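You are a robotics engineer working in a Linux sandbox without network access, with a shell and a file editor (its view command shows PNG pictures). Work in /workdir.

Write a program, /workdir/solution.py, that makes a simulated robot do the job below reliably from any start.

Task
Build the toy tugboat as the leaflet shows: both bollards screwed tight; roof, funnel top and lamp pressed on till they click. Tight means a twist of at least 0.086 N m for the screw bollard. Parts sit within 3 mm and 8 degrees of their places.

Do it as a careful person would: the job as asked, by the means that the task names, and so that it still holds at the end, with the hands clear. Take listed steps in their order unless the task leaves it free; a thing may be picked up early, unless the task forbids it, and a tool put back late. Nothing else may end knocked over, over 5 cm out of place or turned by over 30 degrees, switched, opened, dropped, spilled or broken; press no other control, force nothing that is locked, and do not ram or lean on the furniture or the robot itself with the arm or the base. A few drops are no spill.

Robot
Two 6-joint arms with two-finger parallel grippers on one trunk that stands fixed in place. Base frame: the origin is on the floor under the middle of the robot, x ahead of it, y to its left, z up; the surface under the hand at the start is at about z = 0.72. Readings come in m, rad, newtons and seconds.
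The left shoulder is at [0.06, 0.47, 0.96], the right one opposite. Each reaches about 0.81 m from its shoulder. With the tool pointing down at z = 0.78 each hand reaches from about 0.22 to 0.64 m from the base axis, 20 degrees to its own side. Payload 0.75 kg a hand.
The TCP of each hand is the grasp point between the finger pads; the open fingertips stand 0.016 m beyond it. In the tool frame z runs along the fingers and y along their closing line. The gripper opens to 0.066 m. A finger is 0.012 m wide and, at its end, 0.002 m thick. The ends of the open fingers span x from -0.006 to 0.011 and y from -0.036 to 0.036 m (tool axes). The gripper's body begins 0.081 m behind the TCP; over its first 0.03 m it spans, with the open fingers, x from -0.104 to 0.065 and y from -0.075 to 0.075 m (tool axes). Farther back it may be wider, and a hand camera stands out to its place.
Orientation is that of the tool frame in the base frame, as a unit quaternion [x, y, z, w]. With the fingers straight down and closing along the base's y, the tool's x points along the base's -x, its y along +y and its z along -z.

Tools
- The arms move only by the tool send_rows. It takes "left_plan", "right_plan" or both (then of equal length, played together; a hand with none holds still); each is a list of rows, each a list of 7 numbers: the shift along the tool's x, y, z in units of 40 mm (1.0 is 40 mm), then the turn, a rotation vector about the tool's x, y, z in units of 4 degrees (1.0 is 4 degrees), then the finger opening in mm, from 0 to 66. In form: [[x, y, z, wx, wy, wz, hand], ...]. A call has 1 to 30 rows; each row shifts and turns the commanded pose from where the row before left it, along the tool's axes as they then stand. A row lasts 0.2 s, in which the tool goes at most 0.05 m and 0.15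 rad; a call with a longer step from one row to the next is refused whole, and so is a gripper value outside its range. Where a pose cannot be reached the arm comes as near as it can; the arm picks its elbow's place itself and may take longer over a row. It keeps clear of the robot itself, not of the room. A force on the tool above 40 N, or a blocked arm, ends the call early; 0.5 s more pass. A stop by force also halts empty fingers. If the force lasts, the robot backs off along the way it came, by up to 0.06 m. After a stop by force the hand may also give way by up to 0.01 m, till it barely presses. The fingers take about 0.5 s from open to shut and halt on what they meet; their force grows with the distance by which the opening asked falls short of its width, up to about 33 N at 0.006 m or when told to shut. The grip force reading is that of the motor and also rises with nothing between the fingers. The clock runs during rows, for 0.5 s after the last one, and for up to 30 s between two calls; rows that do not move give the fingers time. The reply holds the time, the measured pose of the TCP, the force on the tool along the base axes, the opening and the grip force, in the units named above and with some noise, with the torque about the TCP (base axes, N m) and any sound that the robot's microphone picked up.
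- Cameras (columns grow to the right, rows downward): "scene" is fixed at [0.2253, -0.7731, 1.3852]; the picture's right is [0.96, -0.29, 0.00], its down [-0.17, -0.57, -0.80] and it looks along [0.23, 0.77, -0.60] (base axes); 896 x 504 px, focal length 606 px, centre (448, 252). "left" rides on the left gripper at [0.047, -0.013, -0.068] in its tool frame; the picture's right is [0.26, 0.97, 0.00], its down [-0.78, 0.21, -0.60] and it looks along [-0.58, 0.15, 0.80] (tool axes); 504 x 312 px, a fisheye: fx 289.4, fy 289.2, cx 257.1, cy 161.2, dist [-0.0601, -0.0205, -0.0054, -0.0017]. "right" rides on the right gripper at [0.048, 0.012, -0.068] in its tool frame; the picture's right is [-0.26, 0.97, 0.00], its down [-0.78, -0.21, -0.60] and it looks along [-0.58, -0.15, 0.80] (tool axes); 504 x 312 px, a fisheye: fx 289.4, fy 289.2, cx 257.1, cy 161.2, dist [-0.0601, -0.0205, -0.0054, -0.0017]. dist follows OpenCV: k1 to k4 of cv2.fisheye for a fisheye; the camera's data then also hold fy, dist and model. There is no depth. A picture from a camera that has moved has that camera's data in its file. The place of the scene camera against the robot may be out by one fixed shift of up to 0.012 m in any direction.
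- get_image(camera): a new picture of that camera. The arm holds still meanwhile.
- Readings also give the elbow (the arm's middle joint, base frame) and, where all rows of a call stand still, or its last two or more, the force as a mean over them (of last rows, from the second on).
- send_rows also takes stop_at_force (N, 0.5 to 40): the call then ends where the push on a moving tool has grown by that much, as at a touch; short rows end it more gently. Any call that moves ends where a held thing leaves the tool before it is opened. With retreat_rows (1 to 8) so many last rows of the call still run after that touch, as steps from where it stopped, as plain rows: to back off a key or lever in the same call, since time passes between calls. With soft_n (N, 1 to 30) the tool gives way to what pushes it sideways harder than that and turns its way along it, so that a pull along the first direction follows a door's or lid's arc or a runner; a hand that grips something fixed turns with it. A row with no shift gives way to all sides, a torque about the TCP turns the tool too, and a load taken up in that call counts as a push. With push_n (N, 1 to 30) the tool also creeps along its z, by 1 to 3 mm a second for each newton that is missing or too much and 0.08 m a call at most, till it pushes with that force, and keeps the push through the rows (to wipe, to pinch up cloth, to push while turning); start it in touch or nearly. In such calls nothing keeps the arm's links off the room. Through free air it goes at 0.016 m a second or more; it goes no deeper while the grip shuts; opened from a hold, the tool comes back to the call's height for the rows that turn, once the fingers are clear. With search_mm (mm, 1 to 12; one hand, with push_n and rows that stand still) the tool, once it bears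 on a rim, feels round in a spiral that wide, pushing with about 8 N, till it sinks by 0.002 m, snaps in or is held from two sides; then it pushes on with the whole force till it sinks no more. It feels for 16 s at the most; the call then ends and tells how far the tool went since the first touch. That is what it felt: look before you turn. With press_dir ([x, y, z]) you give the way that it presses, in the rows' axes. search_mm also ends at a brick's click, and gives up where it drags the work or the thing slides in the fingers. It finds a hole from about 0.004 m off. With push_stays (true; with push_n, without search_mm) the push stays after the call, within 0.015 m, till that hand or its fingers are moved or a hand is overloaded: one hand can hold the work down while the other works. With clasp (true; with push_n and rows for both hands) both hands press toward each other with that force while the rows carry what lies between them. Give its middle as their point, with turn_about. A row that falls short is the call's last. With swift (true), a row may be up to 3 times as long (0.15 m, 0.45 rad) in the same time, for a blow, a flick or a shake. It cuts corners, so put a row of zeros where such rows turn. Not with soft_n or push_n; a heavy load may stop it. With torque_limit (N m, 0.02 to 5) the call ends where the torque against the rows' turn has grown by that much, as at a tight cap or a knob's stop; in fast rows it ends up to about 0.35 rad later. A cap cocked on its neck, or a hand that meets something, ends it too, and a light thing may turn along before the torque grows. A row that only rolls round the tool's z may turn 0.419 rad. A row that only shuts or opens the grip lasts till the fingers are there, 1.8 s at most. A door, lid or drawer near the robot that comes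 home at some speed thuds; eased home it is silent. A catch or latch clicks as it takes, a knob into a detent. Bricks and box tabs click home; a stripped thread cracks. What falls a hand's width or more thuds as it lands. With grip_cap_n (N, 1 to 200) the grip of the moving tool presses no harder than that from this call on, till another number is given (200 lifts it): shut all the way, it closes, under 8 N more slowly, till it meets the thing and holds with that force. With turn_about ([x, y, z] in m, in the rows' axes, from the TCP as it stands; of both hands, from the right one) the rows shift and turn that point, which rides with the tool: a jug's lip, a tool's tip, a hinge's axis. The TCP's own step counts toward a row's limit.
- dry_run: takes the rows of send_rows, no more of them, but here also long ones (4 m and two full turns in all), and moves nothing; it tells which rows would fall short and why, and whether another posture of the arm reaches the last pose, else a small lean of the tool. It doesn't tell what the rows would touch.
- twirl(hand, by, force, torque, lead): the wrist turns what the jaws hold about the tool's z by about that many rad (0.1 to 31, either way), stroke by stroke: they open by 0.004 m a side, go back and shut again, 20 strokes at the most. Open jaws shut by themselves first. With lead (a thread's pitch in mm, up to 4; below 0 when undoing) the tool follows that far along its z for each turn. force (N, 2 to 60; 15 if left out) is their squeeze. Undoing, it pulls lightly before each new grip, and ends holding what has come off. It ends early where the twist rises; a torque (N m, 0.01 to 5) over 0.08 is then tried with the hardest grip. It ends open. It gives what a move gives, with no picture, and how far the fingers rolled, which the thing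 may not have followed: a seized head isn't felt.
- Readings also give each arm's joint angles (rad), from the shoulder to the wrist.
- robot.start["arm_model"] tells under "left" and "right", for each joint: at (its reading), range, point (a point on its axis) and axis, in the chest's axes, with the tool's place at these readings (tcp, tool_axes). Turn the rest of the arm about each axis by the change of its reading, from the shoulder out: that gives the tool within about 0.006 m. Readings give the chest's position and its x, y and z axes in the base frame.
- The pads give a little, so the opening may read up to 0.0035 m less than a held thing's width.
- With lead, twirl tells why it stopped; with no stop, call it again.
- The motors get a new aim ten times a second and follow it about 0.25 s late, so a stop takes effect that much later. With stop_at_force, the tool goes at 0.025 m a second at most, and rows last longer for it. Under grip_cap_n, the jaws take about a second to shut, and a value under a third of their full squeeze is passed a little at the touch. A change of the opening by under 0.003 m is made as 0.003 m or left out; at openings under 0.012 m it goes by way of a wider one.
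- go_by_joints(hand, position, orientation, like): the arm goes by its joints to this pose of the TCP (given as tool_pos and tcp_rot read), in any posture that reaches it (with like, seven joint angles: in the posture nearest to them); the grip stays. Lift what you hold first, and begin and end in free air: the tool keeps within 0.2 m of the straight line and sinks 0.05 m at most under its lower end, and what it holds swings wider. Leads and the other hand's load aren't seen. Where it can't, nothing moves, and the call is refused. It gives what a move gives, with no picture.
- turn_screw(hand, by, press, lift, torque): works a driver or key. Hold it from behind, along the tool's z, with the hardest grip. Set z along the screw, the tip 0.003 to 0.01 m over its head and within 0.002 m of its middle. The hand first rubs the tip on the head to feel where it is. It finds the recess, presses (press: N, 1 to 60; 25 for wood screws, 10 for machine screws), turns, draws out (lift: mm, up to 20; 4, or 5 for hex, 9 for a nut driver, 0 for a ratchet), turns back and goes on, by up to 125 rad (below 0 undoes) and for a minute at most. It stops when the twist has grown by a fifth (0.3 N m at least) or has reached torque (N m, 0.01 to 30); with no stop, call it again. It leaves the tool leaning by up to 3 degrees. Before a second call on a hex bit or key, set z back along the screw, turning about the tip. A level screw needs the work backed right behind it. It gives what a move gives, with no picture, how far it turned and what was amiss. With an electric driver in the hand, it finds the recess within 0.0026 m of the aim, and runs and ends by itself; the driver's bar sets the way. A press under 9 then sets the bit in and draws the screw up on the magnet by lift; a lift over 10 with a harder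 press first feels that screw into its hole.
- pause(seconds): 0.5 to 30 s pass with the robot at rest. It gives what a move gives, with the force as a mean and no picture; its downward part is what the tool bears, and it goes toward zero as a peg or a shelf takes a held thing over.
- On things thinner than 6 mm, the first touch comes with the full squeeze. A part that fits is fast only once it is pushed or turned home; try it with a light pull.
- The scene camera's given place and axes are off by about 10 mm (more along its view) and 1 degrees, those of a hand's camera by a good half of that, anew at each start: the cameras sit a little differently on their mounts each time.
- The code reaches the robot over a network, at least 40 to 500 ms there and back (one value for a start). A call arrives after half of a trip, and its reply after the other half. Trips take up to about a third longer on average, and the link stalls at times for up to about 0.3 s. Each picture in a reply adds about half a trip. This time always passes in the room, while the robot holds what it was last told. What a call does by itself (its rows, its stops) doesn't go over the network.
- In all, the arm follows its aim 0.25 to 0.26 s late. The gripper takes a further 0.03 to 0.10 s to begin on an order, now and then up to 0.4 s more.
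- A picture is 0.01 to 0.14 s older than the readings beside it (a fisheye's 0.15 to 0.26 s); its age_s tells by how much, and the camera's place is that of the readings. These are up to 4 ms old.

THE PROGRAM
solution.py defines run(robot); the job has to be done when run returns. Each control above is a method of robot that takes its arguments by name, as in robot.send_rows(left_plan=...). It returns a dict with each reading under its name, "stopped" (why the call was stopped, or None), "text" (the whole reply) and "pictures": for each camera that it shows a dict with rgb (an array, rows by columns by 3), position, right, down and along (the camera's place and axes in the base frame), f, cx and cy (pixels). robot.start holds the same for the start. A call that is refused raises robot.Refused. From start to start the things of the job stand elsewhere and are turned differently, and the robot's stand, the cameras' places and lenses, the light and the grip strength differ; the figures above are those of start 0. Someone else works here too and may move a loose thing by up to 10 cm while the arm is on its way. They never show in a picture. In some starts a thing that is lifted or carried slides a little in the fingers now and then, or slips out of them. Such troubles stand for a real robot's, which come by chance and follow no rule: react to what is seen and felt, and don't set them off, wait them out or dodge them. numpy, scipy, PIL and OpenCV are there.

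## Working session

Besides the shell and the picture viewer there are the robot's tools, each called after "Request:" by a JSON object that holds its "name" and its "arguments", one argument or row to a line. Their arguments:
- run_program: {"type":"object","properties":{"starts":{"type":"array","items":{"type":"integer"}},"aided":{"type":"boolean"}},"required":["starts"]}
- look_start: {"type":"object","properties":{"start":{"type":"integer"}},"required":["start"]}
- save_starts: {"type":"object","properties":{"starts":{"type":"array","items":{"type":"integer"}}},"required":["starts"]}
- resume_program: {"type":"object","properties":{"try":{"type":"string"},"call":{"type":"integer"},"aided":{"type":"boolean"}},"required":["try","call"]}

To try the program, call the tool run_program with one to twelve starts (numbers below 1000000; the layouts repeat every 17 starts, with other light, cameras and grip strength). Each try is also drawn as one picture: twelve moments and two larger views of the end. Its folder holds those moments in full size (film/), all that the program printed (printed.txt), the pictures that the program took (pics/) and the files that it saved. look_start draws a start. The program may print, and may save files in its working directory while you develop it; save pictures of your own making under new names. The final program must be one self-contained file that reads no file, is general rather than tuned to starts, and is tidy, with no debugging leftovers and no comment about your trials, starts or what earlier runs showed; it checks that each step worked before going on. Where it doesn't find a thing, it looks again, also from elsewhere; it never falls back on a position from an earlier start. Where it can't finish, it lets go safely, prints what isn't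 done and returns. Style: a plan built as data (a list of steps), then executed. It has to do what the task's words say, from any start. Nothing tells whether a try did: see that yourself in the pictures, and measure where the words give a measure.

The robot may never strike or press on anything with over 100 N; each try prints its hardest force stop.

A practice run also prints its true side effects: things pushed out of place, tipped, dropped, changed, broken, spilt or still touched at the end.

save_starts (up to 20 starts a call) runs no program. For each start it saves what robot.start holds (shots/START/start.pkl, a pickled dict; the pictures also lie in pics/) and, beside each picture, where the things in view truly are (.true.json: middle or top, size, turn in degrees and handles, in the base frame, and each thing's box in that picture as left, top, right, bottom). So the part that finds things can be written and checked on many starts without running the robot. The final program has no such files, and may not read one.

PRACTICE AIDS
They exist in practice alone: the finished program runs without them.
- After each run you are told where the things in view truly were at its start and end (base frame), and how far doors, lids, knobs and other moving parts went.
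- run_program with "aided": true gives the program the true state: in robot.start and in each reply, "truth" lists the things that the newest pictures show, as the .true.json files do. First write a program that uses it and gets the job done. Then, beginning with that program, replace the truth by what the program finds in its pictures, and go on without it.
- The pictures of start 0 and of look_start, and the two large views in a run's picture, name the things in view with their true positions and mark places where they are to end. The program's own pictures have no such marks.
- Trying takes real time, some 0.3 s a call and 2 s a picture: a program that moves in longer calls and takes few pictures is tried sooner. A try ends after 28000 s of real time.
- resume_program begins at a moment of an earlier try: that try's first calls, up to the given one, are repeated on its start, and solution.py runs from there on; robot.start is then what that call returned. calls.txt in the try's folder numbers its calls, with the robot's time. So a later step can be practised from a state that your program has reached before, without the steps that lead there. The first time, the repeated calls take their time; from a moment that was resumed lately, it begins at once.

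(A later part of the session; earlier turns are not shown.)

```bash
cd /workdir; cat src/parts.py src/space.py
```

```text
from arm import *
# ---------------------------------------------------------------- the kit (millimetres; x points to the bow)

BOARD_TOP, TABLE_TOP = 0.728, 0.7205
QUARTER = np.pi / 2
ROUND = 24
PAD = np.array([3.6, 0.0, 12.9]) * MM
TILTS = np.radians([*range(-130, -60, 10), *range(-60, 61, 5), *range(70, 131, 10)])


def spot(x=0.0, y=0.0, z=0.0, rot=None):
    return frame((x, y, z), rot)


def mirrored(half):
    return np.array([(x, -y) for x, y in half] + list(half[::-1]))


def oblong(length, width):
    return mirrored([(-length, width), (length, width)])


def polygon(radius, sides=20):
    angles = (np.arange(sides) + 0.5) * 2 * np.pi / sides
    return radius * np.column_stack([np.cos(angles), np.sin(angles)])


def level(outline, z):
    return np.column_stack([outline, np.full(len(outline), z)])


def inset(outline, by):
    inward = unit(np.roll(outline, -1, 0) - outline)[:, ::-1] * (-1, 1)
    before = np.roll(inward, 1, 0)
    return outline + by * (inward + before) / (1 + (inward * before).sum(1))[:, None]


def wall(quarter, out, along=0.0, z=0.0):
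    """A frame on an upright wall that faces so many quarter turns from the bow."""
    return frame(rot=rot_z(quarter * QUARTER)) @ spot(out, along, z, np.array([[0, 0, 1.0], [1, 0, 0], [0, 1, 0]]))


STUDS, HOLES, POCKETS = (-109.5, 104.0), (-109.0, 105.0), (-45.6, 19.3)
RIM, FLOOR, DECK, CABIN, HOUSE, ROOF, RING = 43.4, 18.2, 5.9, 35.3, 30.9, 10.6, 13.9
POST, CUP, PEG, FORK = -26.1, (71.1, 29.0), (-75.8, 35.2), (-165.6, 0.0, 35.6)


def hull_shape():
    rim = mirrored([(-135.3, 48.1), (-117.0, 57.3), (26.8, 57.3), (63.1, 52.9), (93.2, 43.1), (118.2, 26.5), (133.5, 7.4)])
    shape = Shape().loft([level(rim * (0.894, 0.786), 0), level(rim, RIM), level(inset(rim, 4.2), RIM),
                          level(inset(rim, 7.1), FLOOR)], "red")
    for x in STUDS:
        shape.turned([(6.9, FLOOR), (6.9, 43.8)], "red", spot(x))
        shape.turned([(4.0, 43.8), (4.0, 62.0), (3.0, 63.9)], "white", spot(x))
    for x in POCKETS:
        walls = ((17.7, FLOOR), (17.7, 22.6), (14.8, 22.6), (14.8, FLOOR))
        shape.loft([level(oblong(half, half) + (x, 0), z) for half, z in walls], "red", (False, False))
    for y in ((-31.4, -23.7), (23.7, 31.4)):
        shape.box((-177.4, -130.3), y, (22.0, 32.1), "red")
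        shape.box((-177.4, -169.9), y, (32.1, 42.3), "red").box((-161.3, -153.8), y, (32.1, 42.3), "red")
    return shape


def deck_shape():
    rim = mirrored([(-135.1, 48.2), (-119.2, 57.7), (27.9, 57.7), (64.8, 53.1), (95.1, 43.0), (120.0, 26.0), (135.1, 7.0)])
    shape = Shape().prism(rim, 0, DECK, "tan").box((-45.0, 45.3), (-23.1, 23.1), (DECK, 18.5), "tan")
    for x in HOLES:
        shape.patch(polygon(4.56), spot(x, 0, DECK), "hole")
    for side in (-1, 1):
        shape.turned([(6.87, DECK), (6.87, 17.0)], "tan", spot(PEG[0], side * PEG[1]))
        shape.tube(10.46, 13.45, DECK, 12.3, "tan", spot(CUP[0], side * CUP[1]))
    return shape


def cabin_shape():
    shape = Shape().loft([level(oblong(49.85, 27.85), z) for z in (0, 14.4, CABIN)], ["blue", "white"])
    shape.box((10.8, 43.1), (-19.1, 19.1), (CABIN, 42.5), "white")
    shape.turned([(5.75, CABIN), (5.75, 77.6), (4.5, 77.6), (4.5, 85.3), (3.0, 86.8)], "white", spot(POST))
    for quarter in (1, 3):
        for along in (-33.9, -11.3, 11.3, 33.9):
            shape.patch(polygon(5.87), wall(quarter, 27.85, along, 24.85), "glass")
    return shape


def house_shape():
    shape = Shape().box((-21, 21), (-23.9, 23.9), (0, HOUSE), "yellow").box((-18.4, 18.4), (-21.35, 21.35), (HOUSE, 35.4), "yellow")
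    for quarter in range(4):
        out, middle, half = (23.9, 9.25, 7.57) if quarter % 2 else (21.0, 10.6, 8.65)
        for along in (-middle, middle):
            shape.patch(oblong(half, 6.05), wall(quarter, out, along, 21.9), "glass")
    return shape


def life_ring_shape():
    corners = ((12.8, 3.2), (12.8, 8.3), (11.2, 8.3), (11.2, 3.2))
    profile = [(r + 3.2 * np.sin(a), z - 3.2 * np.cos(a))
               for k, (r, z) in enumerate(corners) for a in (k + np.array([0, 0.5, 1])) * QUARTER]
    return Shape().turned(profile + profile[:1], "orange", caps=(False, False), smooth=True)


def lamp_shape():
    dome = [(7.27, 8.7)] + [(7.27 * np.cos(a), 13.1 + 7.3 * np.sin(a)) for a in np.linspace(0, 1.4, 6)]
    return Shape().turned([(7.1, 0), (7.1, 8.7)], "orange").turned(dome, "amber", smooth=True)


def wheel_shape():
    shape, axle = Shape(), spot(rot=rot_x(QUARTER))
    for low in (-22.6, 19.4):
        shape.prism(polygon(25.0, 8), low, low + 3.2, "yellow", axle)
    for low in (-32.8, 22.6):
        shape.turned([(3.5, low), (3.5, low + 10.2)], "white", axle)
    for k in range(4):
        shape.box((-24.5, 24.5), (-19.4, 19.4), (-1, 1), "yellow", spot(rot=rot_y((k + 0.5) * np.pi / 4)))
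    return shape


def finger_shape(side):
    """A finger in the tool's frame, with the hand shut."""
    rings = []
    for z, front in ((-81, 19.2), (-59, 19.1), (-57, 23.6), (-54, 25.8), (-51, 27.0), (-48, 27.1), (-45, 26.4),
                     (-42, 24.2), (-38, 19.3), (15.88, 8.55)):
        back = 15.8 - z
        low, inner, outer = -1.36 - 0.358 * min(back, 68), 0.1 * min(back, 73) - 0.05, 1.81 + 0.442 * back if z > -40 else 27.07
        near, far = sorted((side * inner, side * outer))
        rings.append(np.array([(low, near, z), (front, near, z), (front, far, z), (low, far, z)]))
    return Shape().loft(rings, "finger").done()


FINGERS = {side: finger_shape(side) for side in (-1, 1)}


class Pinch:
    """Where a part may be held: the point between the pads, the width there, and the headings of the closing line.

    Without headings the part is held end to end."""

    def __init__(self, point, width, headings=(0,), toll=0.0):
        self.point, self.width, self.toll = np.array(point) * MM, width * MM, toll
        turns = [tool_turn(yaw, tilt) for yaw in np.radians(headings) for tilt in TILTS] or [rot_x(QUARTER), rot_x(-QUARTER)]
        self.tools = [frame(self.point, turn if len(headings) else turn @ tool_turn(0, 0)) @ frame(-PAD) for turn in turns]


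class Kind:
    """A sort of part: its shape, how often it repeats in a turn, its pinches and the ways it can lie."""

    def __init__(self, name, shape, repeats=1, pinches=(), tumbles=(), flips=False, rolls=False, swivels=False, hollow=0.0):
        self.name, self.shape, self.repeats, self.pinches, self.hollow = name, shape.done(), repeats, pinches, hollow * MM
        self.swivels, self.turns_that_count = swivels, np.array([1, not rolls, repeats != ROUND])
        self.twins = [frame(rot=rot_z(k * 2 * np.pi / repeats)) for k in range(repeats)]
        if flips:
            self.twins += [twin @ frame(UP * self.shape.high[2], rot_x(np.pi)) for twin in self.twins]
        self.rests = [frame(-UP * (self.shape.vertices @ turn[2]).min(), turn) for turn in (np.eye(3), *tumbles)]


class Part:
    def __init__(self, kind, pose):
        self.kind, self.shape, self.pose, self.fitted = kind, kind.shape, pose, False

    @property
    def middle(self):
        return carry(self.pose, self.shape.middle)

    @property
    def top(self):
        return carry(self.pose, self.shape.vertices)[:, 2].max()

    @property
    def upright(self):
        return min(lean(self.pose @ twin) for twin in self.kind.twins) < 0.4

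    def misfit(self, seat):
        """How far the part is beside and above a seat, and by what angle it is turned from it."""
        miss = self.middle - carry(seat, self.shape.middle)
        turns = [vector_of((inverse(seat @ twin) @ self.pose)[:3, :3]) for twin in self.kind.twins]
        return np.hypot(*miss[:2]), miss[2], np.linalg.norm(min(turns, key=np.linalg.norm) * self.kind.turns_that_count)


ON_SIDE, ON_EDGE, OVER = rot_y(QUARTER), rot_x(QUARTER), rot_y(np.pi)
ANY_WAY = range(0, 360, 15)

BOARD = Kind("board", Shape().box((-349.2, 349.2), (-179.1, 179.1), (-7.6, 0), "teal"), 2)
HULL = Kind("hull", hull_shape())
DECK_PLATE = Kind("deck", deck_shape(), 1, [Pinch((x, 0, 13), 46.2, (0, 180), toll) for x, toll in ((-6, 0), (-28, 3), (16, 3), (30, 6))])
WEIGHT = Kind("ballast weight", Shape().box((-13.85, 13.85), (-13.85, 13.85), (0, 19.3), "steel"), 4,
              [Pinch((0, 0, 13.5), 27.7)], [ON_SIDE], True)
BOLLARD = Kind("bollard", Shape().turned([(8.5, 0), (8.5, 7.45), (12.57, 7.45), (12.57, 17.8), (8.6, 19), (2, 20)], "black"),
               ROUND, [Pinch((0, 0, 12.8), 25.1)], [ON_SIDE, OVER])
BARREL = Kind("barrel", Shape().turned([(9.7, z) for z in (0, 7.3, 9.9, 17.6, 20.2, 27.5)],
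                                       ["brown", "hoop", "brown", "hoop", "brown"]),
              ROUND, [Pinch((0, 0, 17), 19.4)], [ON_SIDE], True)
LIFE_RING = Kind("life ring", life_ring_shape(), ROUND, [Pinch((0, 0, 7.5), 32.0)], [], True, hollow=8.0)
CABIN_BOX = Kind("cabin", cabin_shape(), 1, [Pinch((0, 0, 24), 55.7, (0, 180)), Pinch((POST, 0, 56), 11.5, ANY_WAY, 3.0)],
                 [ON_EDGE, ON_EDGE.T])
RED_RING, WHITE_RING = (Kind(f"{paint} funnel ring", Shape().tube(6.5, 14.8, 0, RING, paint), ROUND,
                             [Pinch((0, 0, 8.5), 29.6)], [ON_SIDE], True, hollow=6.5) for paint in ("red", "white"))
FUNNEL_TOP = Kind("funnel top", Shape().turned([(15.77, 0), (15.77, 16.6), (12.5, 16.6), (12.5, 12.4)], "black"),
                  ROUND, [Pinch((0, 0, 9), 31.5)], [ON_SIDE, OVER], hollow=12.5)
WHEELHOUSE = Kind("wheelhouse", house_shape(), 2, [Pinch((0, 0, 21), 47.8), Pinch((0, 0, 21), 42.0, (90,))], [ON_SIDE, ON_EDGE, OVER])
ROOF_PLATE = Kind("roof", Shape().box((-22.8, 22.8), (-25.75, 25.75), (0, ROOF), "blue").tube(7.3, 10.6, ROOF, 22.3, "blue"), 2,
                  [Pinch((0, 0, 7.5), 51.5), Pinch((0, 0, 7.5), 45.6, (90,)), Pinch((0, 0, 17.5), 21.2, ANY_WAY[:12], 3.0)],
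                  [OVER, ON_SIDE, ON_EDGE])
MAST = Kind("mast", Shape().turned([(7, 0), (7, 26), (3.64, 26), (3.64, 57.2), (2.24, 57.2), (2.24, 65.2), (1, 66.7)], "white"),
            ROUND, [Pinch((0, 0, 19.5), 14.0)], [ON_SIDE])
PENNANT = Kind("pennant", Shape().tube(4.15, 7, 0, 17.6, "green").prism([(6.5, 0.3), (31.7, 9), (6.5, 17.5)], -1, 1, "green",
                                                                      spot(rot=ON_EDGE)),
               1, [Pinch((0, 0, 9.5), 14.0, (0, 180)), Pinch((0, 0, 9.5), 14.0, (-30, -15, 15, 30, 150, 165, 195, 210), 1.0),
                   Pinch((0, 0, 13.5), 14.0, (-45, -30, 0, 30, 45, 135, 150, 180, 210, 225), 3.0)],
               [rot_y(0.19) @ ON_EDGE], True, swivels=True)
LAMP = Kind("lamp", lamp_shape(), ROUND, [Pinch((0, 0, 9.5), 14.4), Pinch((0, 0, 10.2), 20.3, (), 4.0)], [ON_SIDE])
WHEEL = Kind("paddle wheel", wheel_shape(), 2, [Pinch((0, 0, 15), 45.2)], rolls=True)

KIT = [CABIN_BOX, WHEEL, WHEELHOUSE, ROOF_PLATE, WEIGHT, WEIGHT, FUNNEL_TOP, RED_RING, RED_RING, WHITE_RING, LIFE_RING,
       LIFE_RING, BARREL, BARREL, BOLLARD, BOLLARD, MAST, PENNANT, LAMP]
from parts import *
# ---------------------------------------------------------------- free space

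GAZE = unit([0.0, -0.33, 1.0])
MARGINS = ((0, 0.2), (1, 0.4), (2, 0.6), (4, 0.8), (7, 0.8), (12, 12.0))
AMPLE = len(MARGINS)
STAND_FRONT, STAND_TOP, CLIMB = 0.183, 0.84, 1.5
HAND_BOXES = (((-28, 28), (-79, 79), (-115, -78)), ((-110, -20), (-29, 29), (-140, -84)),
              ((20, 70), (-5, 31), (-112, -62)), ((-35, 35), (-35, 35), (-230, -115)))
KNUCKLE = ((-30, 29), (6, 30), (-81, -37))
FINGER_POINTS, KNUCKLE_POINTS = FINGERS[1].skin(3 * MM), Shape().box(*KNUCKLE, "finger").done().skin(9 * MM)
FINGER_POINTS = FINGER_POINTS[FINGER_POINTS[:, 2] > -0.04]
PALM_POINTS = np.concatenate([Shape().box(*box, "finger").done().skin(10 * MM) for box in HAND_BOXES])


def paired(points, opening):
    one = points + (0, opening / 2, 0)
    return np.concatenate([one, one * (1, -1, 1)])


def palm_points(arm, opening):
    return np.concatenate([PALM_POINTS * (1, arm.mirror, 1), paired(KNUCKLE_POINTS, opening)])


def hand_points(arm, opening):
    return np.concatenate([palm_points(arm, opening), paired(FINGER_POINTS, opening)])


def lifted(poses, by):
    return poses + frame(UP * by) - np.eye(4)


def height_map(parts, corner, cells, cell, floor):
    top = np.full(cells, floor, np.float32)
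    faces = [carry(part.pose, part.shape.vertices)[part.shape.quads[part.shape.normals @ part.pose[2, :3] > 0.02]] for part in parts]
    for face in sorted((face for some in faces for face in some), key=lambda face: face[:, 2].max()):
        cv2.fillConvexPoly(top, np.round((face[:, :2] - corner)[:, ::-1] / cell * 16).astype(np.int32), float(face[:, 2].max()), shift=4)
    return top


class Ground:
    """Height maps of all that stands on the table, each with a wider margin than the one before."""

    def __init__(self, parts, back_wall=np.ones_like, floor=TABLE_TOP, corner=(0.1, -0.6), size=(800, 1200)):
        self.corner, self.size, self.floor = np.array(corner), np.array(size), floor
        top = height_map(parts, self.corner, size, MM, floor)
        beyond = corner[0] + np.arange(size[0])[:, None] * MM - back_wall(corner[1] + np.arange(size[1]) * MM)
        top = np.maximum(top, floor + np.clip(1.75 * beyond, 0, 0.33)).astype(np.float32)
        if floor == TABLE_TOP:
            top[:int((STAND_FRONT - corner[0]) / MM)] = STAND_TOP
        maps, grown = [], 0
        for across, above in MARGINS:
            top = cv2.dilate(top, cv2.getStructuringElement(cv2.MORPH_ELLIPSE, (2 * (across - grown) + 1,) * 2))
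            maps.append((top + np.float32(above * MM - floor)).astype(np.float16))
            grown = across
        self.maps = np.stack(maps, -1).reshape(-1, AMPLE)

    def cells(self, points):
        cell = np.clip(((points[..., :2] - self.corner) / MM + 0.5).astype(int), 0, self.size - 1)
        return cell[..., 0] * self.size[1] + cell[..., 1]

    def room(self, poses, points):
        """For each pose, how many of the margins the points keep; 0 is a collision."""
        kept = np.zeros(len(poses), int)
        for start in range(0, len(poses), 100):
            some = poses[start:start + 100]
            placed = points @ some[:, :3, :3].transpose(0, 2, 1) + (some[:, None, :3, 3] - UP * self.floor)
            cells, kept[start:start + 100] = self.cells(placed), AMPLE
            pose, point = np.nonzero(self.maps[cells, -1] > placed[..., 2])
            np.minimum.at(kept, start + pose, (self.maps[cells[pose, point]] <= placed[pose, point, 2:]).sum(1))
        return kept

    def depth(self, poses, points):
        """For each pose, by how much it has to rise for the points to keep the widest margin."""
        placed = points @ poses[:, :3, :3].transpose(0, 2, 1) + (poses[:, None, :3, 3] - UP * self.floor)
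        return (self.maps[self.cells(placed), -1] - placed[..., 2]).max(1)

    def hides(self, target, eyes):
        """Whether something stands between a point and each of the eyes."""
        line = target + unit(eyes - target)[:, None] * np.arange(0.025, 0.12, 0.003)[:, None]
        return (self.maps[self.cells(line), 2] > line[..., 2] - self.floor).any(1)


def raised(arm, joints, height):
    """The joints that hold the tool at a height, drawn toward the shoulder as far as the reach demands."""
    pose = arm.pose_at(joints)
    lift, inward = max(height - pose[2, 3], 0), unit((arm.base[:3, 3] - pose[:3, 3]) * (1, 1, 0))
    for ease, back in ((ease, back) for ease in (1, 0.7, 0.4, 0) for back in np.arange(0, 0.6 * lift + MM, 0.005)):
        turn = rot_of(vector_of(tool_turn(heading(pose) + np.pi, 0) @ pose[:3, :3].T) * (1 - ease))
        high = frame(pose[:3, 3] + UP * lift + inward * back, turn @ pose[:3, :3])
        if arm.reaches(high) and np.abs(arm.joints_at(high) - joints).max() < 1.5:
            return arm.joints_at(high)
    return joints


def route(arm, ground, goal, points):
    """A series of joint angles that takes the points, which ride with the tool, up, across and down to the goal."""
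    start, best = arm.joints, None
    ends = [arm.pose_at(start), arm.pose_at(goal)]
    tight = ground.room(np.array(ends), points)
    for lift in (None, 0.0, 0.025, 0.05, 0.08, 0.12, 0.17, 0.23):
        stops = [start, goal]
        if lift is not None:
            stops[1:1] = [raised(arm, joints, max(end[2, 3] for end in ends) + lift) for joints in stops]
        poses = np.array([arm.pose_at(joints) for a, b in zip(stops, stops[1:])
                          for joints in np.linspace(a, b, int(np.abs(b - a).max() / 0.025) + 2)])
        due = np.full(len(poses), AMPLE)
        for end, room in zip(ends, tight):
            if room < AMPLE:
                due = np.minimum(due, room + np.linalg.norm(poses[:, :3, 3] - end[:3, 3], axis=1) // 0.012)
        short = np.maximum(due - ground.room(poses, points), 0).max()
        if best is None or short < best[0]:
            best = short, stops
        if short == 0:
            break
    if best[0] > 2:
        raise Setback(f"the {arm.side} arm has no free way")
    return [start] + [stop for before, stop in zip(best[1], best[1][1:]) if np.abs(stop - before).max() > 1e-4]


def low_route(arm, ground, goal, points):
    """Rows that carry a load to the goal no higher than the things on the way demand, or None if the arm cannot follow."""
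    joints = np.linspace(arm.joints, goal, 60)
    poses = np.array([arm.pose_at(each) for each in joints])
    height, gone = poses[:, 2, 3], np.append(0, np.cumsum(np.linalg.norm(np.diff(poses[:, :2, 3], axis=0), axis=1)))
    least = height + ground.depth(poses, points)
    least = np.maximum(least + np.minimum(np.minimum(gone, gone[-1] - gone) / 3, 8 * MM), min(height[0], height[-1]))
    least[[0, -1]] = np.maximum(least[[0, -1]], height[[0, -1]])
    least = (least - CLIMB * np.abs(gone[:, None] - gone)).max(1)
    least = np.minimum(np.maximum.accumulate(least), np.maximum.accumulate(least[::-1])[::-1])
    poses[:, 2, 3] = least
    way = np.vstack([joints[0], arm.joints_at(poses), goal])
    if not arm.reaches(poses).all() or np.abs(np.diff(way[1:-1], axis=0)).max() > 0.25:
        return None
    return arm.rows_along(way, 0.7)


def viewpoint(arm, ground, target, distance, taken=(), slant=0.45):
    """Joint angles from which the hand's camera sees a point well, and from another side than the eyes in `taken`."""
    ahead, poses = arm.bearing(target), []
    for yaw, tilt in ((ahead + yaw, tilt) for yaw in np.radians(range(-150, 151, 15)) for tilt in np.radians(range(-40, 41, 10))):
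        turn = tool_turn(yaw, tilt)
        poses.append(frame(target - turn @ carry(arm.mount, GAZE * distance), turn))
    poses = np.array(poses)
    poses = poses[arm.reaches(poses)]
    poses = poses[ground.room(lifted(poses, -0.015), hand_points(arm, WIDE_OPEN)) == AMPLE]
    if not len(poses):
        return None
    eyes, joints = (poses @ arm.mount)[:, :3, 3], arm.joints_at(poses)
    sights = unit(eyes - target)
    cost = 4 * (np.arccos(sights[:, 2]) - slant) ** 2 + 0.25 * np.abs(joints - arm.joints).max(1) + 3 * ground.hides(target, eyes)
    cost += 0.3 * np.maximum(0.6 - joints[:, [2, 4]], 0).sum(1) / 0.3 + 0.1 * np.abs(joints[:, 5])
    for eye in taken:
        cost += 1.5 * np.exp(-0.5 * (np.linalg.norm(sights - unit(eye - target), axis=1) / 0.35) ** 2)
    return joints[cost.argmin()]
```

```bash
cd /workdir; cat src/scene.py
```

```text
from space import *
# ---------------------------------------------------------------- what the cameras tell

FLAT = np.array([30 * MM, 30 * MM, 1e-6, 1e-6, 1e-6, 1.0])
SLACK = np.array([0.35 * MM] * 3 + [0.002] * 3)
IN_CRADLE = np.array([1 * MM, 1 * MM, 1e-6, 1e-6, 1e-6, 0.008])
ARM_SPREAD = np.array([0.01] * 3 + [0.03] * 3 + [0.001] + [0.03] * 5)
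KNUCKLES = {side: Shape().box((-32, 29), sorted((side * 9, side * 45)), (-81, -39), "finger").done() for side in (-1, 1)}


class Shot:
    """A picture with the joint angles at which it was taken."""

    def __init__(self, arm, picture):
        self.arm, self.picture, self.joints, self.opening = arm, picture, arm.joints.copy(), arm.opening
        self.slack, self.masks = np.eye(4), None
        self.slack = inverse(self.camera) @ arm.trim @ self.camera
        board = picture.board_colour()
        arm.board_colour = arm.board_colour if board is None else board
        picture.sort_hues(arm.board_colour)

    @property
    def camera(self):
        return self.arm.base @ linkage(self.joints + self.arm.zero)[2] @ self.arm.mount @ self.slack

    def hand(self, shapes=FINGERS):
        tool = self.camera @ inverse(self.arm.mount)
        return [(shape, tool @ frame((0, side * self.opening / 2, 0))) for side, shape in shapes.items()]

    def sketch(self, bodies):
        """The distance and the hue of the bodies at every third pixel."""
        cells = np.stack(np.meshgrid(*(np.arange(1, size, 3) for size in self.picture.size)), -1)
        depth, _, _, hue = render(self.camera, bodies, self.picture.rays(cells.reshape(-1, 2)))
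        return depth.reshape(cells.shape[:2]), hue.reshape(cells.shape[:2])

    def guard(self, held=False):
        """The pixels that the hand may cover; a held part is seen up to the very fingers."""
        if self.masks is None:
            masks = [np.isfinite(self.sketch(self.hand(shapes))[0]).repeat(3, 0).repeat(3, 1) for shapes in (KNUCKLES, FINGERS)]
            self.masks = [cv2.dilate(mask.astype(np.uint8), np.ones((9, 9))) > 0 for mask in (masks[0] | masks[1], masks[0])]
        return self.masks[held]

    def shows(self, point):
        seen = carry(inverse(self.camera), point)
        pixel = self.picture.project(seen)
        return seen[2] > 0 and self.picture.holds(pixel, 8) and not self.guard()[int(pixel[1]), int(pixel[0])]

    def edges(self, parts, wanted, reach, spacing=3.0, held=False):
        bodies = [(part.shape, part.pose) for part in parts] + self.hand()
        found = expected_edges(self.picture, self.camera, bodies, [parts.index(part) for part in wanted], spacing, self.guard(held))
        return [(part, match_edges(self.picture, edges, reach)) for part, edges in zip(wanted, found) if len(edges.depth)]


def in_frame(terms, pose, target):
    """Turn derivatives by a motion in the frame `pose` into those by a motion in the frame `target`."""
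    local = inverse(target) @ pose
    shift = terms[:, :3] @ local[:3, :3].T
    return np.hstack([shift, terms[:, 3:] @ local[:3, :3].T + cross(local[:3, 3], shift)])


def find_mount(arm, shots):
    """Work out how the camera sits on the hand from the outlines of the fingers."""
    shifts = (np.array(list(np.ndindex(15, 15, 19))) - (7, 7, 9)) * (2, 2, 2.5) * MM
    score, arm.mount = np.zeros(len(shifts)), arm.nominal_mount

    def outlines(shot):
        fingers = [(shape, frame((0, side * shot.opening / 2, 0))) for side, shape in FINGERS.items()]
        found = expected_edges(shot.picture, arm.mount, fingers, (0, 1), 3.0)
        return [(inverse(arm.mount) @ pose, edges.only(edges.border)) for (_, pose), edges in zip(fingers, found)]

    for shot in shots:
        grey = np.log(shot.picture.soft.max(2) + 5)
        bright = cv2.GaussianBlur(np.clip(grey, *np.percentile(grey, (20, 50))), (0, 0), 1.5)
        for _, edges in outlines(shot):
            edges = edges.only((edges.points[:, 2] > -0.025) & (np.arange(len(edges.depth)) % 2 == 0))
            for way in (-1, 1):
                points = shot.picture.rays(edges.pixels + way * 6 * edges.normals) * edges.depth[:, None]
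                cell = np.clip(shot.picture.project(points - shifts[:, None]).astype(int), 0, shot.picture.size - 1)
                score += way * bright[cell[..., 1], cell[..., 0]] @ np.sign(edges.step[:, 0])
    arm.mount = arm.nominal_mount @ frame(shifts[score.argmax()])
    prior = np.diag(np.repeat([0.01, 0.015], 3) ** -2.0)
    for reach in (12, 8, 6, 4, 3, 2, 2):
        normal, pull, fits = prior.copy(), prior @ step_of(inverse(arm.nominal_mount) @ arm.mount), []
        for shot in shots:
            for local, edges in outlines(shot):
                miss, slope, weight = edge_terms(shot.picture, local, match_edges(shot.picture, edges, reach), max(0.6, 0.35 * reach))
                slope = -in_frame(slope, local, np.eye(4))
                normal, pull = normal + slope.T @ (slope * weight[:, None]), pull + slope.T @ (weight * miss)
                fits.extend((np.abs(miss) < 0.8) & (weight > 0))
        arm.mount = arm.mount @ nudge(-np.linalg.solve(normal, pull))
    return np.mean(fits)


def calibrate(shots, parts, loose, reaches):
    """Adjust the arms, the pictures and the loose parts together till the parts' edges fit all pictures."""
    arms = list(dict.fromkeys(shot.arm for shot in shots))
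    places, size = {}, 0
    for thing, count in [(arm, 12) for arm in arms] + [(thing, 6) for thing in shots + loose]:
        places[thing], size = np.arange(size, size + count), size + count
    for reach in reaches:
        found = [(shot, part, edges) for shot in shots for part, edges in shot.edges(parts, parts, reach, 4.0 + reach / 4)]
        for scale in (max(0.8, 0.6 * reach), max(0.6, 0.3 * reach)):
            spread, pull = np.zeros(size), np.zeros(size)
            for arm in arms:
                spread[places[arm]], pull[places[arm]] = ARM_SPREAD, np.append(step_of(inverse(arm.shoulder) @ arm.base), arm.zero)
            for shot in shots:
                spread[places[shot]], pull[places[shot]] = SLACK * max(1, reach / 6), step_of(shot.slack)
            for part in loose:
                spread[places[part]] = FLAT * (0.2, 0.2, 1, 1, 1, 0.2)
            normal, pull, chains, fits = np.diag(spread ** -2), pull / spread ** 2, {}, {shot: [0] for shot in shots}
            for shot in shots:
                axes, pivots, _ = linkage(shot.joints + shot.arm.zero)
                joints = np.hstack([cross(pivots, axes), axes])
                chains[shot] = shot.camera, np.vstack([np.eye(6), joints]).T
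            for shot, part, edges in found:
                camera, chain = chains[shot]
                miss, slope, weight = edge_terms(shot.picture, inverse(camera) @ part.pose, edges, scale)
                terms = [-in_frame(slope, part.pose, shot.arm.base) @ chain, -in_frame(slope, part.pose, camera)]
                index = [places[shot.arm], places[shot]]
                if part in loose:
                    terms.append(in_frame(slope, part.pose, frame(part.pose[:3, 3])))
                    index.append(places[part])
                terms, index, weight = np.hstack(terms), np.concatenate(index), weight / max(1, reach / 3) ** 2
                normal[np.ix_(index, index)] += terms.T @ (terms * weight[:, None])
                pull[index] += terms.T @ (weight * miss)
                fits[shot].extend((np.abs(miss) < 0.8) & (weight > 0))
            step = -np.linalg.solve(normal, pull)
            for arm in arms:
                arm.base, arm.zero = arm.base @ nudge(step[places[arm][:6]]), arm.zero + step[places[arm][6:]]
            for shot in shots:
                shot.slack = shot.slack @ nudge(step[places[shot]])
            for part in loose:
                part.pose = frame(part.pose[:3, 3] + step[places[part][:3]], rot_of(step[places[part][3:]]) @ part.pose[:3, :3])
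    return np.array([np.mean(fits[shot]) for shot in shots])


def fit(shots, parts, moving, spread, reaches, about=None, held=False):
    """Move some parts as one body till their edges fit the pictures; gives the share of edges that do, and their number."""
    about = frame(moving[0].middle) if about is None else about
    first, total, fits = [part.pose for part in moving], np.zeros(6), []
    for reach in reaches:
        found = [(shot, shot.camera, part, edges) for shot in shots for part, edges in shot.edges(parts, moving, reach, 2.0, held)]
        for scale in (max(0.8, 0.6 * reach), max(0.7, 0.4 * reach), max(0.6, 0.25 * reach)):
            normal, pull, fits = np.diag(spread ** -2.0), total / spread ** 2, []
            doubt = max(1, reach / 2) * max(1, sum(len(entry[3].depth) for entry in found) / 300)
            for shot, camera, part, edges in found:
                miss, slope, weight = edge_terms(shot.picture, inverse(camera) @ part.pose, edges, scale)
                slope, weight = in_frame(slope, part.pose, shifted(about, about[:3, :3] @ total[:3])), weight / doubt
                normal, pull = normal + slope.T @ (slope * weight[:, None]), pull + slope.T @ (weight * miss)
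                fits.extend((np.abs(miss) < 0.9) & (weight > 0))
            total = total - np.linalg.solve(normal, pull)
            for part, pose in zip(moving, first):
                part.pose = about @ nudge(total) @ inverse(about) @ pose
    for part, pose in zip(moving, first):
        if part.kind.repeats == ROUND:
            part.pose = part.pose @ frame(rot=rot_z(-step_of(inverse(pose) @ part.pose)[5]))
    return np.sum(fits) / (len(fits) + 5), len(fits)


def register(shot, parts, plays, boat, spread, reaches):
    """Move the camera of a picture, the parts of the boat as one, and each known part within its play, till their edges fit.

    Gives for each part that shows the share of its edges that fit and their number, and the motion of the boat."""
    known, slack, keel = list(plays), shot.slack, frame(boat[0].middle)
    first, middles = [part.pose for part in known], [frame(part.middle) for part in known]
    spreads = np.concatenate([spread, IN_CRADLE, *plays.values()])
    total, shares = np.zeros(len(spreads)), {}
    for reach in reaches:
        found, shares = shot.edges(parts, known, reach, 2.0), {}
        for scale in (max(0.8, 0.6 * reach), max(0.7, 0.4 * reach), max(0.6, 0.25 * reach)):
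            firm = spreads ** -2.0 * np.where(np.arange(len(spreads)) < 12, 1, max(1, reach / 3) ** 2)
            normal, pull, camera = np.diag(firm), total * firm, shot.camera
            for part, edges in found:
                miss, slope, weight = edge_terms(shot.picture, inverse(camera) @ part.pose, edges, scale)
                terms = np.hstack([-in_frame(slope, part.pose, camera), in_frame(slope, part.pose, keel) * (part in boat),
                                   in_frame(slope, part.pose, frame(part.middle))])
                index = np.append(np.arange(12), np.arange(12, 18) + 6 * known.index(part))
                shares[part] = np.mean((np.abs(miss) < 0.9) & (weight > 0)), len(miss)
                weight = weight / max(1, reach / 2) / (1 + len(miss) / 150)
                normal[np.ix_(index, index)] += terms.T @ (terms * weight[:, None])
                pull[index] += terms.T @ (weight * miss)
            total = total - np.linalg.solve(normal, pull)
            shot.slack, motion = slack @ nudge(total[:6]), keel @ nudge(total[6:12]) @ inverse(keel)
            for part, pose, middle, step in zip(known, first, middles, total.reshape(-1, 6)[2:]):
                part.pose = (motion if part in boat else np.eye(4)) @ middle @ nudge(step) @ inverse(middle) @ pose
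    return shares, motion


def align(shot, parts):
    """Turn the camera of a picture till the colours of known parts roughly fall where they show."""
    _, hue = shot.sketch([(part.shape, part.pose) for part in parts])
    hue = np.where(cv2.dilate((hue >= 0).astype(np.uint8), np.ones((13, 13))) > 0, np.maximum(hue, HUE_OF["teal"]), -1)
    row, column = np.nonzero((hue >= 0) & ~shot.guard()[1::3, 1::3])
    row, column = (index[::len(index) // 1200 + 1] for index in (row, column))
    if len(row) < 200:
        return
    rays, best = shot.picture.rays(np.column_stack([column, row]) * 3 + 1), np.zeros(3)
    for step, count in ((0.03, 9), (0.01, 7)):
        turns = best + (np.array(list(np.ndindex(count, count, count))) - count // 2) * step
        pixels = shot.picture.project(rays @ Rotation.from_rotvec(turns).as_matrix())
        cell = np.clip(pixels.astype(int), 0, shot.picture.size - 1)
        odds = shot.picture.odds[cell[..., 1] // 2, cell[..., 0] // 2, hue[row, column]]
        seen = shot.picture.holds(pixels) & ~shot.guard()[cell[..., 1], cell[..., 0]]
        best = turns[((odds * seen).sum(1) / (seen.sum(1) + 30) - 300 * (turns ** 2).sum(1)).argmax()]
    shot.slack = shot.slack @ frame(rot=rot_of(best))


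class Layers:
    """What the pictures show at a few heights over a patch of the table, leaving out the parts that are known."""

    LEVELS = np.array([4, 11, 19, 32]) * MM
    patterns = {}

    def __init__(self, shots, parts, low, high, cell, floor=TABLE_TOP):
        self.low, self.cell = np.array(low), cell
        cells = tuple(((np.array(high) - low) / cell).astype(int))
        self.floor = height_map(parts, self.low, cells, cell, floor)
        flat = self.low + np.stack(np.meshgrid(*map(np.arange, cells), indexing="ij"), -1) * cell
        points = np.concatenate([np.dstack([flat, self.floor + level]).reshape(-1, 3) for level in self.LEVELS]).astype(np.float32)
        total, weight = np.zeros((len(points), len(HUES)), np.float32), np.zeros((len(points), 1), np.float32)
        for shot in shots:
            seen = carry(inverse(shot.camera).astype(np.float32), points)
            reach = np.linalg.norm(seen, axis=1)
            index = np.flatnonzero((seen[:, 2] > 0.55 * reach) & (reach < 0.55))
            pixels = shot.picture.project(seen[index])
            inside = shot.picture.holds(pixels)
            index, pixels = index[inside], pixels[inside]
            column, row = (pixels + 0.5).astype(int).T
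            depth, hue = shot.sketch([(part.shape, part.pose) for part in parts])
            known = cv2.dilate((hue[..., None] == np.arange(len(HUES))).astype(np.uint8), np.ones((3, 3)))
            known[..., HUE_OF["teal"]] = 0
            known[..., HUE_OF["steel"]] = known[..., HUE_OF["white"]] = known[..., HUE_OF["steel"]] | known[..., HUE_OF["white"]]
            share = ((depth[row // 3, column // 3] > reach[index]) & ~shot.guard()[row, column]) * (0.2 / reach[index]) ** 3
            total[index] += shot.picture.hues(pixels) * (1 - known[row // 3, column // 3]) * (share[:, None] / 255).astype(np.float32)
            weight[index, 0] += share
        self.odds = ((total @ ALIKE + 0.02 * 0.3) / (weight + 0.02)).reshape(len(self.LEVELS), *cells, -1)

    def pattern(self, kind, rest):
        """How a part shows in the layers when it is seen from all round: a zero-mean mask for each level and hue."""
        key = kind, rest, self.cell
        if key not in self.patterns:
            corners = carry(kind.rests[rest], kind.shape.vertices)
            middle = (corners.min(0) + corners.max(0)) / 2 * (1, 1, 0)
            pose, half = shifted(kind.rests[rest], -middle), int((np.hypot(*(corners - middle).T[:2]).max() + 0.01) / self.cell)
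            flat = (np.array(list(np.ndindex(2 * half + 1, 2 * half + 1))) - half) * self.cell
            masks = {}
            for k, height in enumerate(self.LEVELS[self.LEVELS < max(corners[:, 2].max() + MM, 0.005)]):
                points, shares = np.column_stack([flat, np.full(len(flat), height)]), np.zeros((len(flat), len(HUES)))
                for eye in [0.25 * UP] + [rot_z(turn * np.pi / 4) @ (0.13, 0, 0.22) for turn in range(8)]:
                    hue = render(frame(eye), [(kind.shape, pose)], unit(points - eye))[3]
                    shares += (hue[:, None] == np.arange(len(HUES))) / 9
                for hue in np.flatnonzero(shares.max(0) > 0.3):
                    mask = shares[:, hue].reshape(2 * half + 1, -1).astype(np.float32)
                    near = cv2.dilate((shares.sum(1) > 0.4).reshape(mask.shape).astype(np.uint8),
                                      cv2.getStructuringElement(cv2.MORPH_ELLIPSE, (2 * int(0.008 / self.cell) + 1,) * 2)) > 0
                    masks[k, hue] = (mask - mask[near].mean()) * near
            scale = sum((mask ** 2).sum() for mask in masks.values())
            self.patterns[key] = pose, {which: mask / scale for which, mask in masks.items()}, half
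        return self.patterns[key]

    def guesses(self, kind, rest, count):
        """The likeliest poses of a part that lies in a given way, with their scores."""
        pose, masks, half = self.pattern(kind, rest)
        on_end = abs(kind.rests[rest][2, 2]) > 0.9
        period = 360 // kind.repeats if on_end else 360
        yaws = np.arange(0, period, 15 if half * self.cell < 0.05 else 7.5 if half * self.cell < 0.1 else 5)
        best, which = np.full(self.floor.shape, -1, np.float32), np.zeros(self.floor.shape)
        for yaw in yaws:
            spin = cv2.getRotationMatrix2D((half, half), yaw, 1)
            score = sum(cv2.filter2D(self.odds[level, ..., hue], -1, cv2.warpAffine(mask, spin, mask.shape))
                        for (level, hue), mask in masks.items())
            which[score > best], best = yaw, np.maximum(best, score)
        best *= np.where(self.floor > TABLE_TOP + MM, 1, 0.7)
        found = []
        for _ in range(count):
            cell = np.unravel_index(best.argmax(), best.shape)
            around = tuple(slice(max(k - half // 2, 0), k + half // 2 + 1) for k in cell)
            place = (*(self.low + np.array(cell) * self.cell), np.percentile(self.floor[around], 60))
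            found.append((float(best[cell]), frame(place, rot_z(np.radians(which[cell]))) @ pose))
            best[around] = -1
        return found


def nearest(shots, point, count):
    return sorted((shot for shot in shots if shot.shows(point)), key=lambda shot: np.linalg.norm(shot.camera[:3, 3] - point))[:count]


def around(parts, part):
    """The parts that may hide or back a part, and the part itself."""
    return [other for other in parts if other is not part and
            np.linalg.norm(other.middle - part.middle) < other.shape.radius + part.shape.radius + 0.08] + [part]


def agreement(shots, parts, part):
    """How well the pictures show the part's colours where it should show."""
    odds, bodies = [], [(other.shape, other.pose) for other in parts]
    for shot in shots:
        corners = shot.picture.project(carry(inverse(shot.camera) @ part.pose, part.shape.vertices))
        low, high = np.maximum(corners.min(0), 0), np.minimum(corners.max(0), shot.picture.size - 1)
        pixels = low + np.array(list(np.ndindex(22, 22))) / 21 * np.maximum(high - low, 0)
        pixels = pixels[shot.picture.holds(pixels)]
        _, owner, _, hue = render(shot.camera, bodies + shot.hand(), shot.picture.rays(pixels))
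        mine = (owner == parts.index(part)) & (hue >= 0)
        shown = shot.picture.hues(pixels[mine]) @ ALIKE / 255
        odds.extend(shown[np.arange(mine.sum()), hue[mine]])
    return np.sum(odds) / (len(odds) + 10)


def swivelled(shots, part, pose):
    """A part's pose and, if the part can swivel, that pose turned till its outer end falls on its colour in the pictures."""
    if not part.kind.swivels:
        return [pose]
    points = part.shape.skin(2 * MM)
    points = points[points[:, 0] > part.shape.high[0] / 2]
    poses = [pose @ frame(rot=rot_z(angle)) for angle in np.radians(range(0, 360, 2))]
    shown = [sum(shot.picture.hues(shot.picture.project(carry(inverse(shot.camera) @ each, points)))[:, part.shape.paints[0]].mean()
                 for shot in shots) for each in poses]
    return [pose, poses[np.argmax(shown)]]


def merit(shots, parts, part, spread, reaches=(8, 5, 3, 2)):
    """Fit a part to the pictures; gives how well it then suits them, and how many of its edge points should show."""
    company = around(parts, part)
    share, count = fit(shots, company, [part], spread, reaches)
    return share + 0.5 * agreement(shots, company, part), count
```

```bash
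cd /workdir; cat src/bench.py
```

```text
from scene import *
# ---------------------------------------------------------------- what stands on the table

ROUGH = np.array([30 * MM, 30 * MM, 10 * MM, 0.04, 0.04, 0.3])
NEARBY = FLAT * (0.2, 0.2, 1, 1, 1, 0.3)
DRIFT = np.array([1.2 * MM] * 3 + [0.006] * 3)
OVERVIEWS = ((0.29, -5, 66), (0.33, 5, 30), (0.33, 5, 10), (0.38, 14, 66))
SURVEY = ((-0.1, 0.05), (0.07, 0.07), (0.04, 0.25), (-0.15, 0.25))
BOARD_IN_HULL = frame((-0.018, -0.06, 0))
UNKNOWN = Part(Kind("unknown", Shape().box((0, 800), (-600, 600), (0, 90), "table")), frame((0.1, 0, BOARD_TOP)))
SURE, FAIR, LIKELY = 0.9, 0.78, 0.68
NOTHING = np.zeros((0, 3))


def overlap(one, other):
    """Whether the middle of either part lies within the other."""
    inside = [carry(inverse(a.pose), b.middle) for a, b in ((one, other), (other, one))]
    return any(((point > part.shape.low - 2 * MM) & (point < part.shape.high + 2 * MM)).all()
               for point, part in zip(inside, (one, other)) if part.shape.radius < 0.1)


def play(part):
    """How far a part may stand from where it is thought to be."""
    turn = 0.35 * MM / part.shape.radius
    if part.kind in (HULL, BOARD):
        return np.array([0.15 * MM] * 3 + [turn / 2] * 3)
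    return np.array([0.5 * MM, 0.5 * MM, 0.3 * MM, turn, turn, turn]) * (1 if part.fitted else (1, 1, 0.7, 0.3, 0.3, 1))


def suspects(layers, shots, known, kind, rest, count):
    """Places where parts of this kind may lie in this way, each with its merit."""
    on_end, found = abs(kind.rests[rest][2, 2]) > 0.9, []
    turns = (0, np.pi) if kind.repeats == 1 or not on_end else (0, QUARTER) if kind.repeats == 2 else (0,)
    for score, pose in layers.guesses(kind, rest, count + 6):
        if score < 0.1 or len(found) > count and sum(worth > SURE for worth, _ in found) >= count:
            break
        parts = [Part(kind, spun(pose, turn, carry(pose, kind.shape.middle))) for turn in turns]
        trials = [(merit(nearest(shots, part.middle, 5), known, part, NEARBY)[0], part) for part in parts]
        found.append(max(trials, key=lambda trial: trial[0]))
    return found


class Bench:
    """All that is known of the things on the table, and the moves that serve to look at them."""

    def __init__(self, link):
        self.arms, self.parts, self.missing = link.arms, [], list(KIT)
        self.hull, self.board, self.leads = None, None, []

    def loose(self, kind):
        return [part for part in self.parts if part.kind is kind and not part.fitted]

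    def leaflet_foot(self, along):
        """How far ahead the leaflet may begin at some places along the table: behind the hull, and behind any part that lies there."""
        x, y = self.hull.pose[:2, 3] + (0.14, 0.05) if self.hull else (0.6, 0)
        foot = np.where(np.abs(along - y) < 0.3, x, 1.0)
        for part in self.parts:
            if not part.fitted and part.middle[0] > x - 0.025:
                foot = np.maximum(foot, (part.middle[0] + part.shape.radius + 0.015) * (np.abs(along - part.middle[1]) < 0.08))
        return foot

    def ground(self, *without, wary=False, coming=()):
        """The free space; a wary one also keeps above anything that has not been found."""
        return Ground([part for part in self.parts if part not in without] + [UNKNOWN] * wary + list(coming), self.leaflet_foot)

    def travel(self, arm, joints, ground, load=NOTHING):
        """Take an arm, with the points of its load, to some joint angles; the other one makes way first."""
        other = self.arms[arm is self.arms[0]]
        if np.abs(other.joints - other.rest).max() > 0.1:
            self.park(other)
        self.go(arm, joints, ground, load)

    def climb(self, arm):
        """Raise an empty hand over all that may stand on the table unseen."""
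        short = BOARD_TOP + UNKNOWN.shape.high[2] + 0.015 - carry(arm.pose, hand_points(arm, arm.opening))[:, 2].min()
        if short > 0.01:
            self.go(arm, raised(arm, arm.joints, arm.pose[2, 3] + short), self.ground())

    def park(self, arm):
        if self.missing:
            self.climb(arm)
        self.go(arm, arm.rest, self.ground(wary=bool(self.missing)))

    def go(self, arm, joints, ground, load=NOTHING):
        """Take an arm to some joint angles; fingers that are to open wider do so only at the end."""
        arm.trim, grip = np.eye(4), arm.grip
        points = np.concatenate([hand_points(arm, arm.opening if len(load) else min(grip, arm.opening)), load])
        if np.abs(joints - arm.joints).max() > 2e-3:
            path = low_route(arm, ground, joints, points) if len(load) else None
            if path is None:
                stops = route(arm, ground, joints, points)
                path = np.concatenate([arm.path_to(a, b) for a, b in zip(stops, stops[1:])])
            else: note('  low route', len(path), np.array([arm.pose_at(q)[2, 3] - BOARD_TOP for q in path[::2]]) / MM)  #DEV
            arm.get_in_step()
            arm.grip = grip if grip < arm.opening + 3 * MM else arm.opening
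            arm.follow(path, settle=2)
        arm.set_grip(grip)

    def look(self, arm, *doubtful, spread=DRIFT, host=None):
        """Take a picture, and correct the arm's reading by the parts in it that are not in doubt.

        The places of the boat and of the `host` are corrected too, and a loose part that is plainly not there counts as lost."""
        shot, poses = Shot(arm, arm.photograph()), {part: part.pose for part in self.parts}
        boat = [part for part in self.parts if part.fitted and part is not self.board]
        plays = {part: play(part) for part in self.parts if part not in doubtful}
        shares, motion = register(shot, self.parts, plays, boat, spread, (8, 4, 2))
        shot.shares = {part: share for part, (share, count) in shares.items() if count >= 40}
        shot.moved = step_of(inverse(motion @ poses[host]) @ host.pose) if host else None  #DEV
        for part, pose in poses.items():
            part.pose = part.pose if part is host else motion @ pose if part in boat else pose
        shot.moved = shot.moved, 'boat', step_of(inverse(self.board.pose @ inverse(BOARD_IN_HULL)) @ self.hull.pose)[[0, 1, 5]] / (MM, MM, np.pi / 180)  #DEV
        arm.trim = shot.camera @ inverse(arm.mount) @ inverse(arm.pose) @ arm.trim
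        shot.quality = np.median(list(shot.shares.values()) or [0])  #DEV
        if np.median(list(shot.shares.values()) or [0]) > 0.45:
            for part, share in shot.shares.items():
                if share < 0.2 and not part.fitted and agreement([shot], around(self.parts, part), part) < 0.12:
                    note('  audit', part.kind.name, share, shot)  #DEV
                    self.lose(part)
        return shot

    def visit(self, arm, target, distances):
        """Bring the camera before a spot from several sides in turn."""
        ground, eyes = self.ground(wary=True), []
        self.climb(arm)
        for distance in distances:
            for further in (0.0, 0.04, 0.08, 0.13):
                joints = viewpoint(arm, ground, target, distance + further, eyes)
                if joints is not None:
                    arm.grip = WIDE_OPEN
                    self.travel(arm, joints, ground)
                    eyes.append((arm.pose @ arm.mount)[:3, 3])
                    yield
                    break

    def overview(self, arm, aside=0.0):
        shots = []
        for x, tilt, opening in OVERVIEWS:
            pose = frame((x, (aside - 0.03) * arm.mirror, 1.04), tool_turn(0, np.radians(tilt)))
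            if not shots or np.abs(arm.joints_at(pose) - arm.joints).max() > 0.05:
                self.travel(arm, arm.joints_at(pose), self.ground(wary=True))
            arm.set_grip(opening * MM)
            shots.append(Shot(arm, arm.photograph()))
        return shots

    def find_big(self, kind, shots, layers):
        """Find the hull or the deck in pictures that do not yet agree with each other."""
        pose, trials = layers.guesses(kind, 0, 1)[0][1], []
        for turn in (0, np.pi):
            parts = [Part(kind, spun(pose, turn, pose[:3, 3])) for _ in shots]
            scores = [np.prod(fit([shot], [part], [part], ROUGH, (20, 14, 10, 6, 3, 2))) for shot, part in zip(shots, parts)]
            trials.append((sum(scores), parts[np.argmax(scores)].pose))
        pose = max(trials, key=lambda trial: trial[0])[1]
        return Part(kind, frame((*pose[:2, 3], BOARD_TOP), rot_z(heading(pose))))

    def get_bearings(self, arm):
        """Calibrate an arm on the hull and the deck, from another place if they do not show well."""
        for aside in (0.0, -0.08, 0.06):
            arm.base, arm.zero = arm.shoulder.copy(), np.zeros(6)
            shots, parts = self.overview(arm, aside), self.parts
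            if find_mount(arm, shots) < 0.5:
                continue
            if not parts:
                layers = Layers(shots, [], (0.1, -0.4), (0.75, 0.4), 4 * MM, BOARD_TOP)
                parts = [self.find_big(kind, shots, layers) for kind in (HULL, DECK_PLATE)]
            for shot in shots:
                align(shot, parts)
            if np.median(calibrate(shots, parts, [] if self.parts else parts, (20, 14, 10, 7, 5, 3))) > 0.45:
                self.parts, self.hull, self.hull.fitted = parts, parts[0], True
                return shots
        raise Setback("the hull and the deck do not show")

    def survey(self):
        """Look the whole table over with both hands, calibrating them on the way, and find the parts."""
        self.parts, self.missing, self.hull, everything = [], list(KIT), None, []
        for arm in self.arms:
            shots = self.get_bearings(arm)
            for count, (ahead, aside) in enumerate(SURVEY):
                for _ in self.visit(arm, self.hull.pose[:3, 3] + (ahead, 0.015 - aside * arm.mirror, 0.01), (0.28, 0.22)):
                    shots.append(Shot(arm, arm.photograph()))
                    if count < 2:
                        align(shots[-1], self.parts)
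                        calibrate(shots, self.parts, [], (10, 5))
            everything += shots
        calibrate(everything, self.parts, self.parts, (8, 5, 3))
        self.board = Part(BOARD, self.hull.pose @ BOARD_IN_HULL)
        self.board.fitted = True
        self.parts.append(self.board)
        middle = self.hull.pose[:2, 3]
        for usual in (True, False):
            doubtful = self.search(everything, middle - (0.3, 0.42), middle + (0.2, 0.45), SURE, usual)
        self.quality = calibrate(everything, self.parts, self.parts, (5, 3, 2))
        self.check(doubtful)
        self.seek(everywhere=True)

    def search(self, shots, low, high, least, usual=False):
        """Find missing parts in pictures of a patch of the table, lying as they usually do or in any way; gives the doubtful finds."""
        if not self.missing or not shots:
            return []
        layers, doubtful = Layers(shots, self.parts, low, high, 2 * MM), []
        found = [suspect for kind in dict.fromkeys(self.missing) for rest in range(len(kind.rests))
                 if not usual or rest == (kind is LAMP)
                 for suspect in suspects(layers, shots, self.parts, kind, rest, self.missing.count(kind))]
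        for worth, part in sorted(found, key=lambda suspect: -suspect[0]):
            if worth > LIKELY - 0.15 and part.kind in self.missing and not any(overlap(part, other) for other in self.parts + doubtful):
                if worth > least:
                    part.merit = worth  #DEV
                    note('  found', part.kind.name, worth, part.middle / MM, np.degrees(lean(part.pose)))  #DEV
                    self.add(part)
                else:
                    note('  doubtful', part.kind.name, worth, part.middle / MM, np.degrees(lean(part.pose)))  #DEV
                    doubtful.append(part)
        return doubtful

    def search_round(self, spot, reach, distances, least):
        arms = self.arms[::1 if spot[1] < 0 else -1]
        for arm in arms:
            shots = [self.look(arm) for _ in self.visit(arm, spot, distances)]
            note('  seek', spot / MM, [kind.name for kind in self.missing], *shots)  #DEV
            if len(shots) > 1:
                return self.search(shots, spot[:2] - reach, spot[:2] + reach, least)
        return []

    def check(self, doubtful):
        """Take a close look at the likeliest of some doubtful finds."""
        for part in doubtful[:3]:
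            if part.kind in self.missing:
                self.search_round(part.middle, part.shape.radius + 0.04, (0.2, 0.18, 0.18), FAIR)

    def seek(self, everywhere=False):
        """Look for the missing parts where they were last seen, and then, if asked, all over the table."""
        spots = [self.hull.pose[:3, 3] + (x, y, 0.01) for y in (0.1, -0.08, 0.29, -0.27) for x in (-0.13, 0.07)] * everywhere
        while self.missing and (self.leads or spots):
            self.check(self.search_round((self.leads or spots).pop(0), 0.15, (0.28, 0.24, 0.22), SURE))
        self.leads = []

    def add(self, part):
        self.missing.remove(part.kind)
        self.parts.append(part)

    def lose(self, part, spot=None):
        """Forget where a part is, and note where to look for it first."""
        if part in self.parts:
            self.parts.remove(part)
            self.missing.append(part.kind)
            self.leads.append(np.append((part.middle if spot is None else spot)[:2], BOARD_TOP + 0.015))
```

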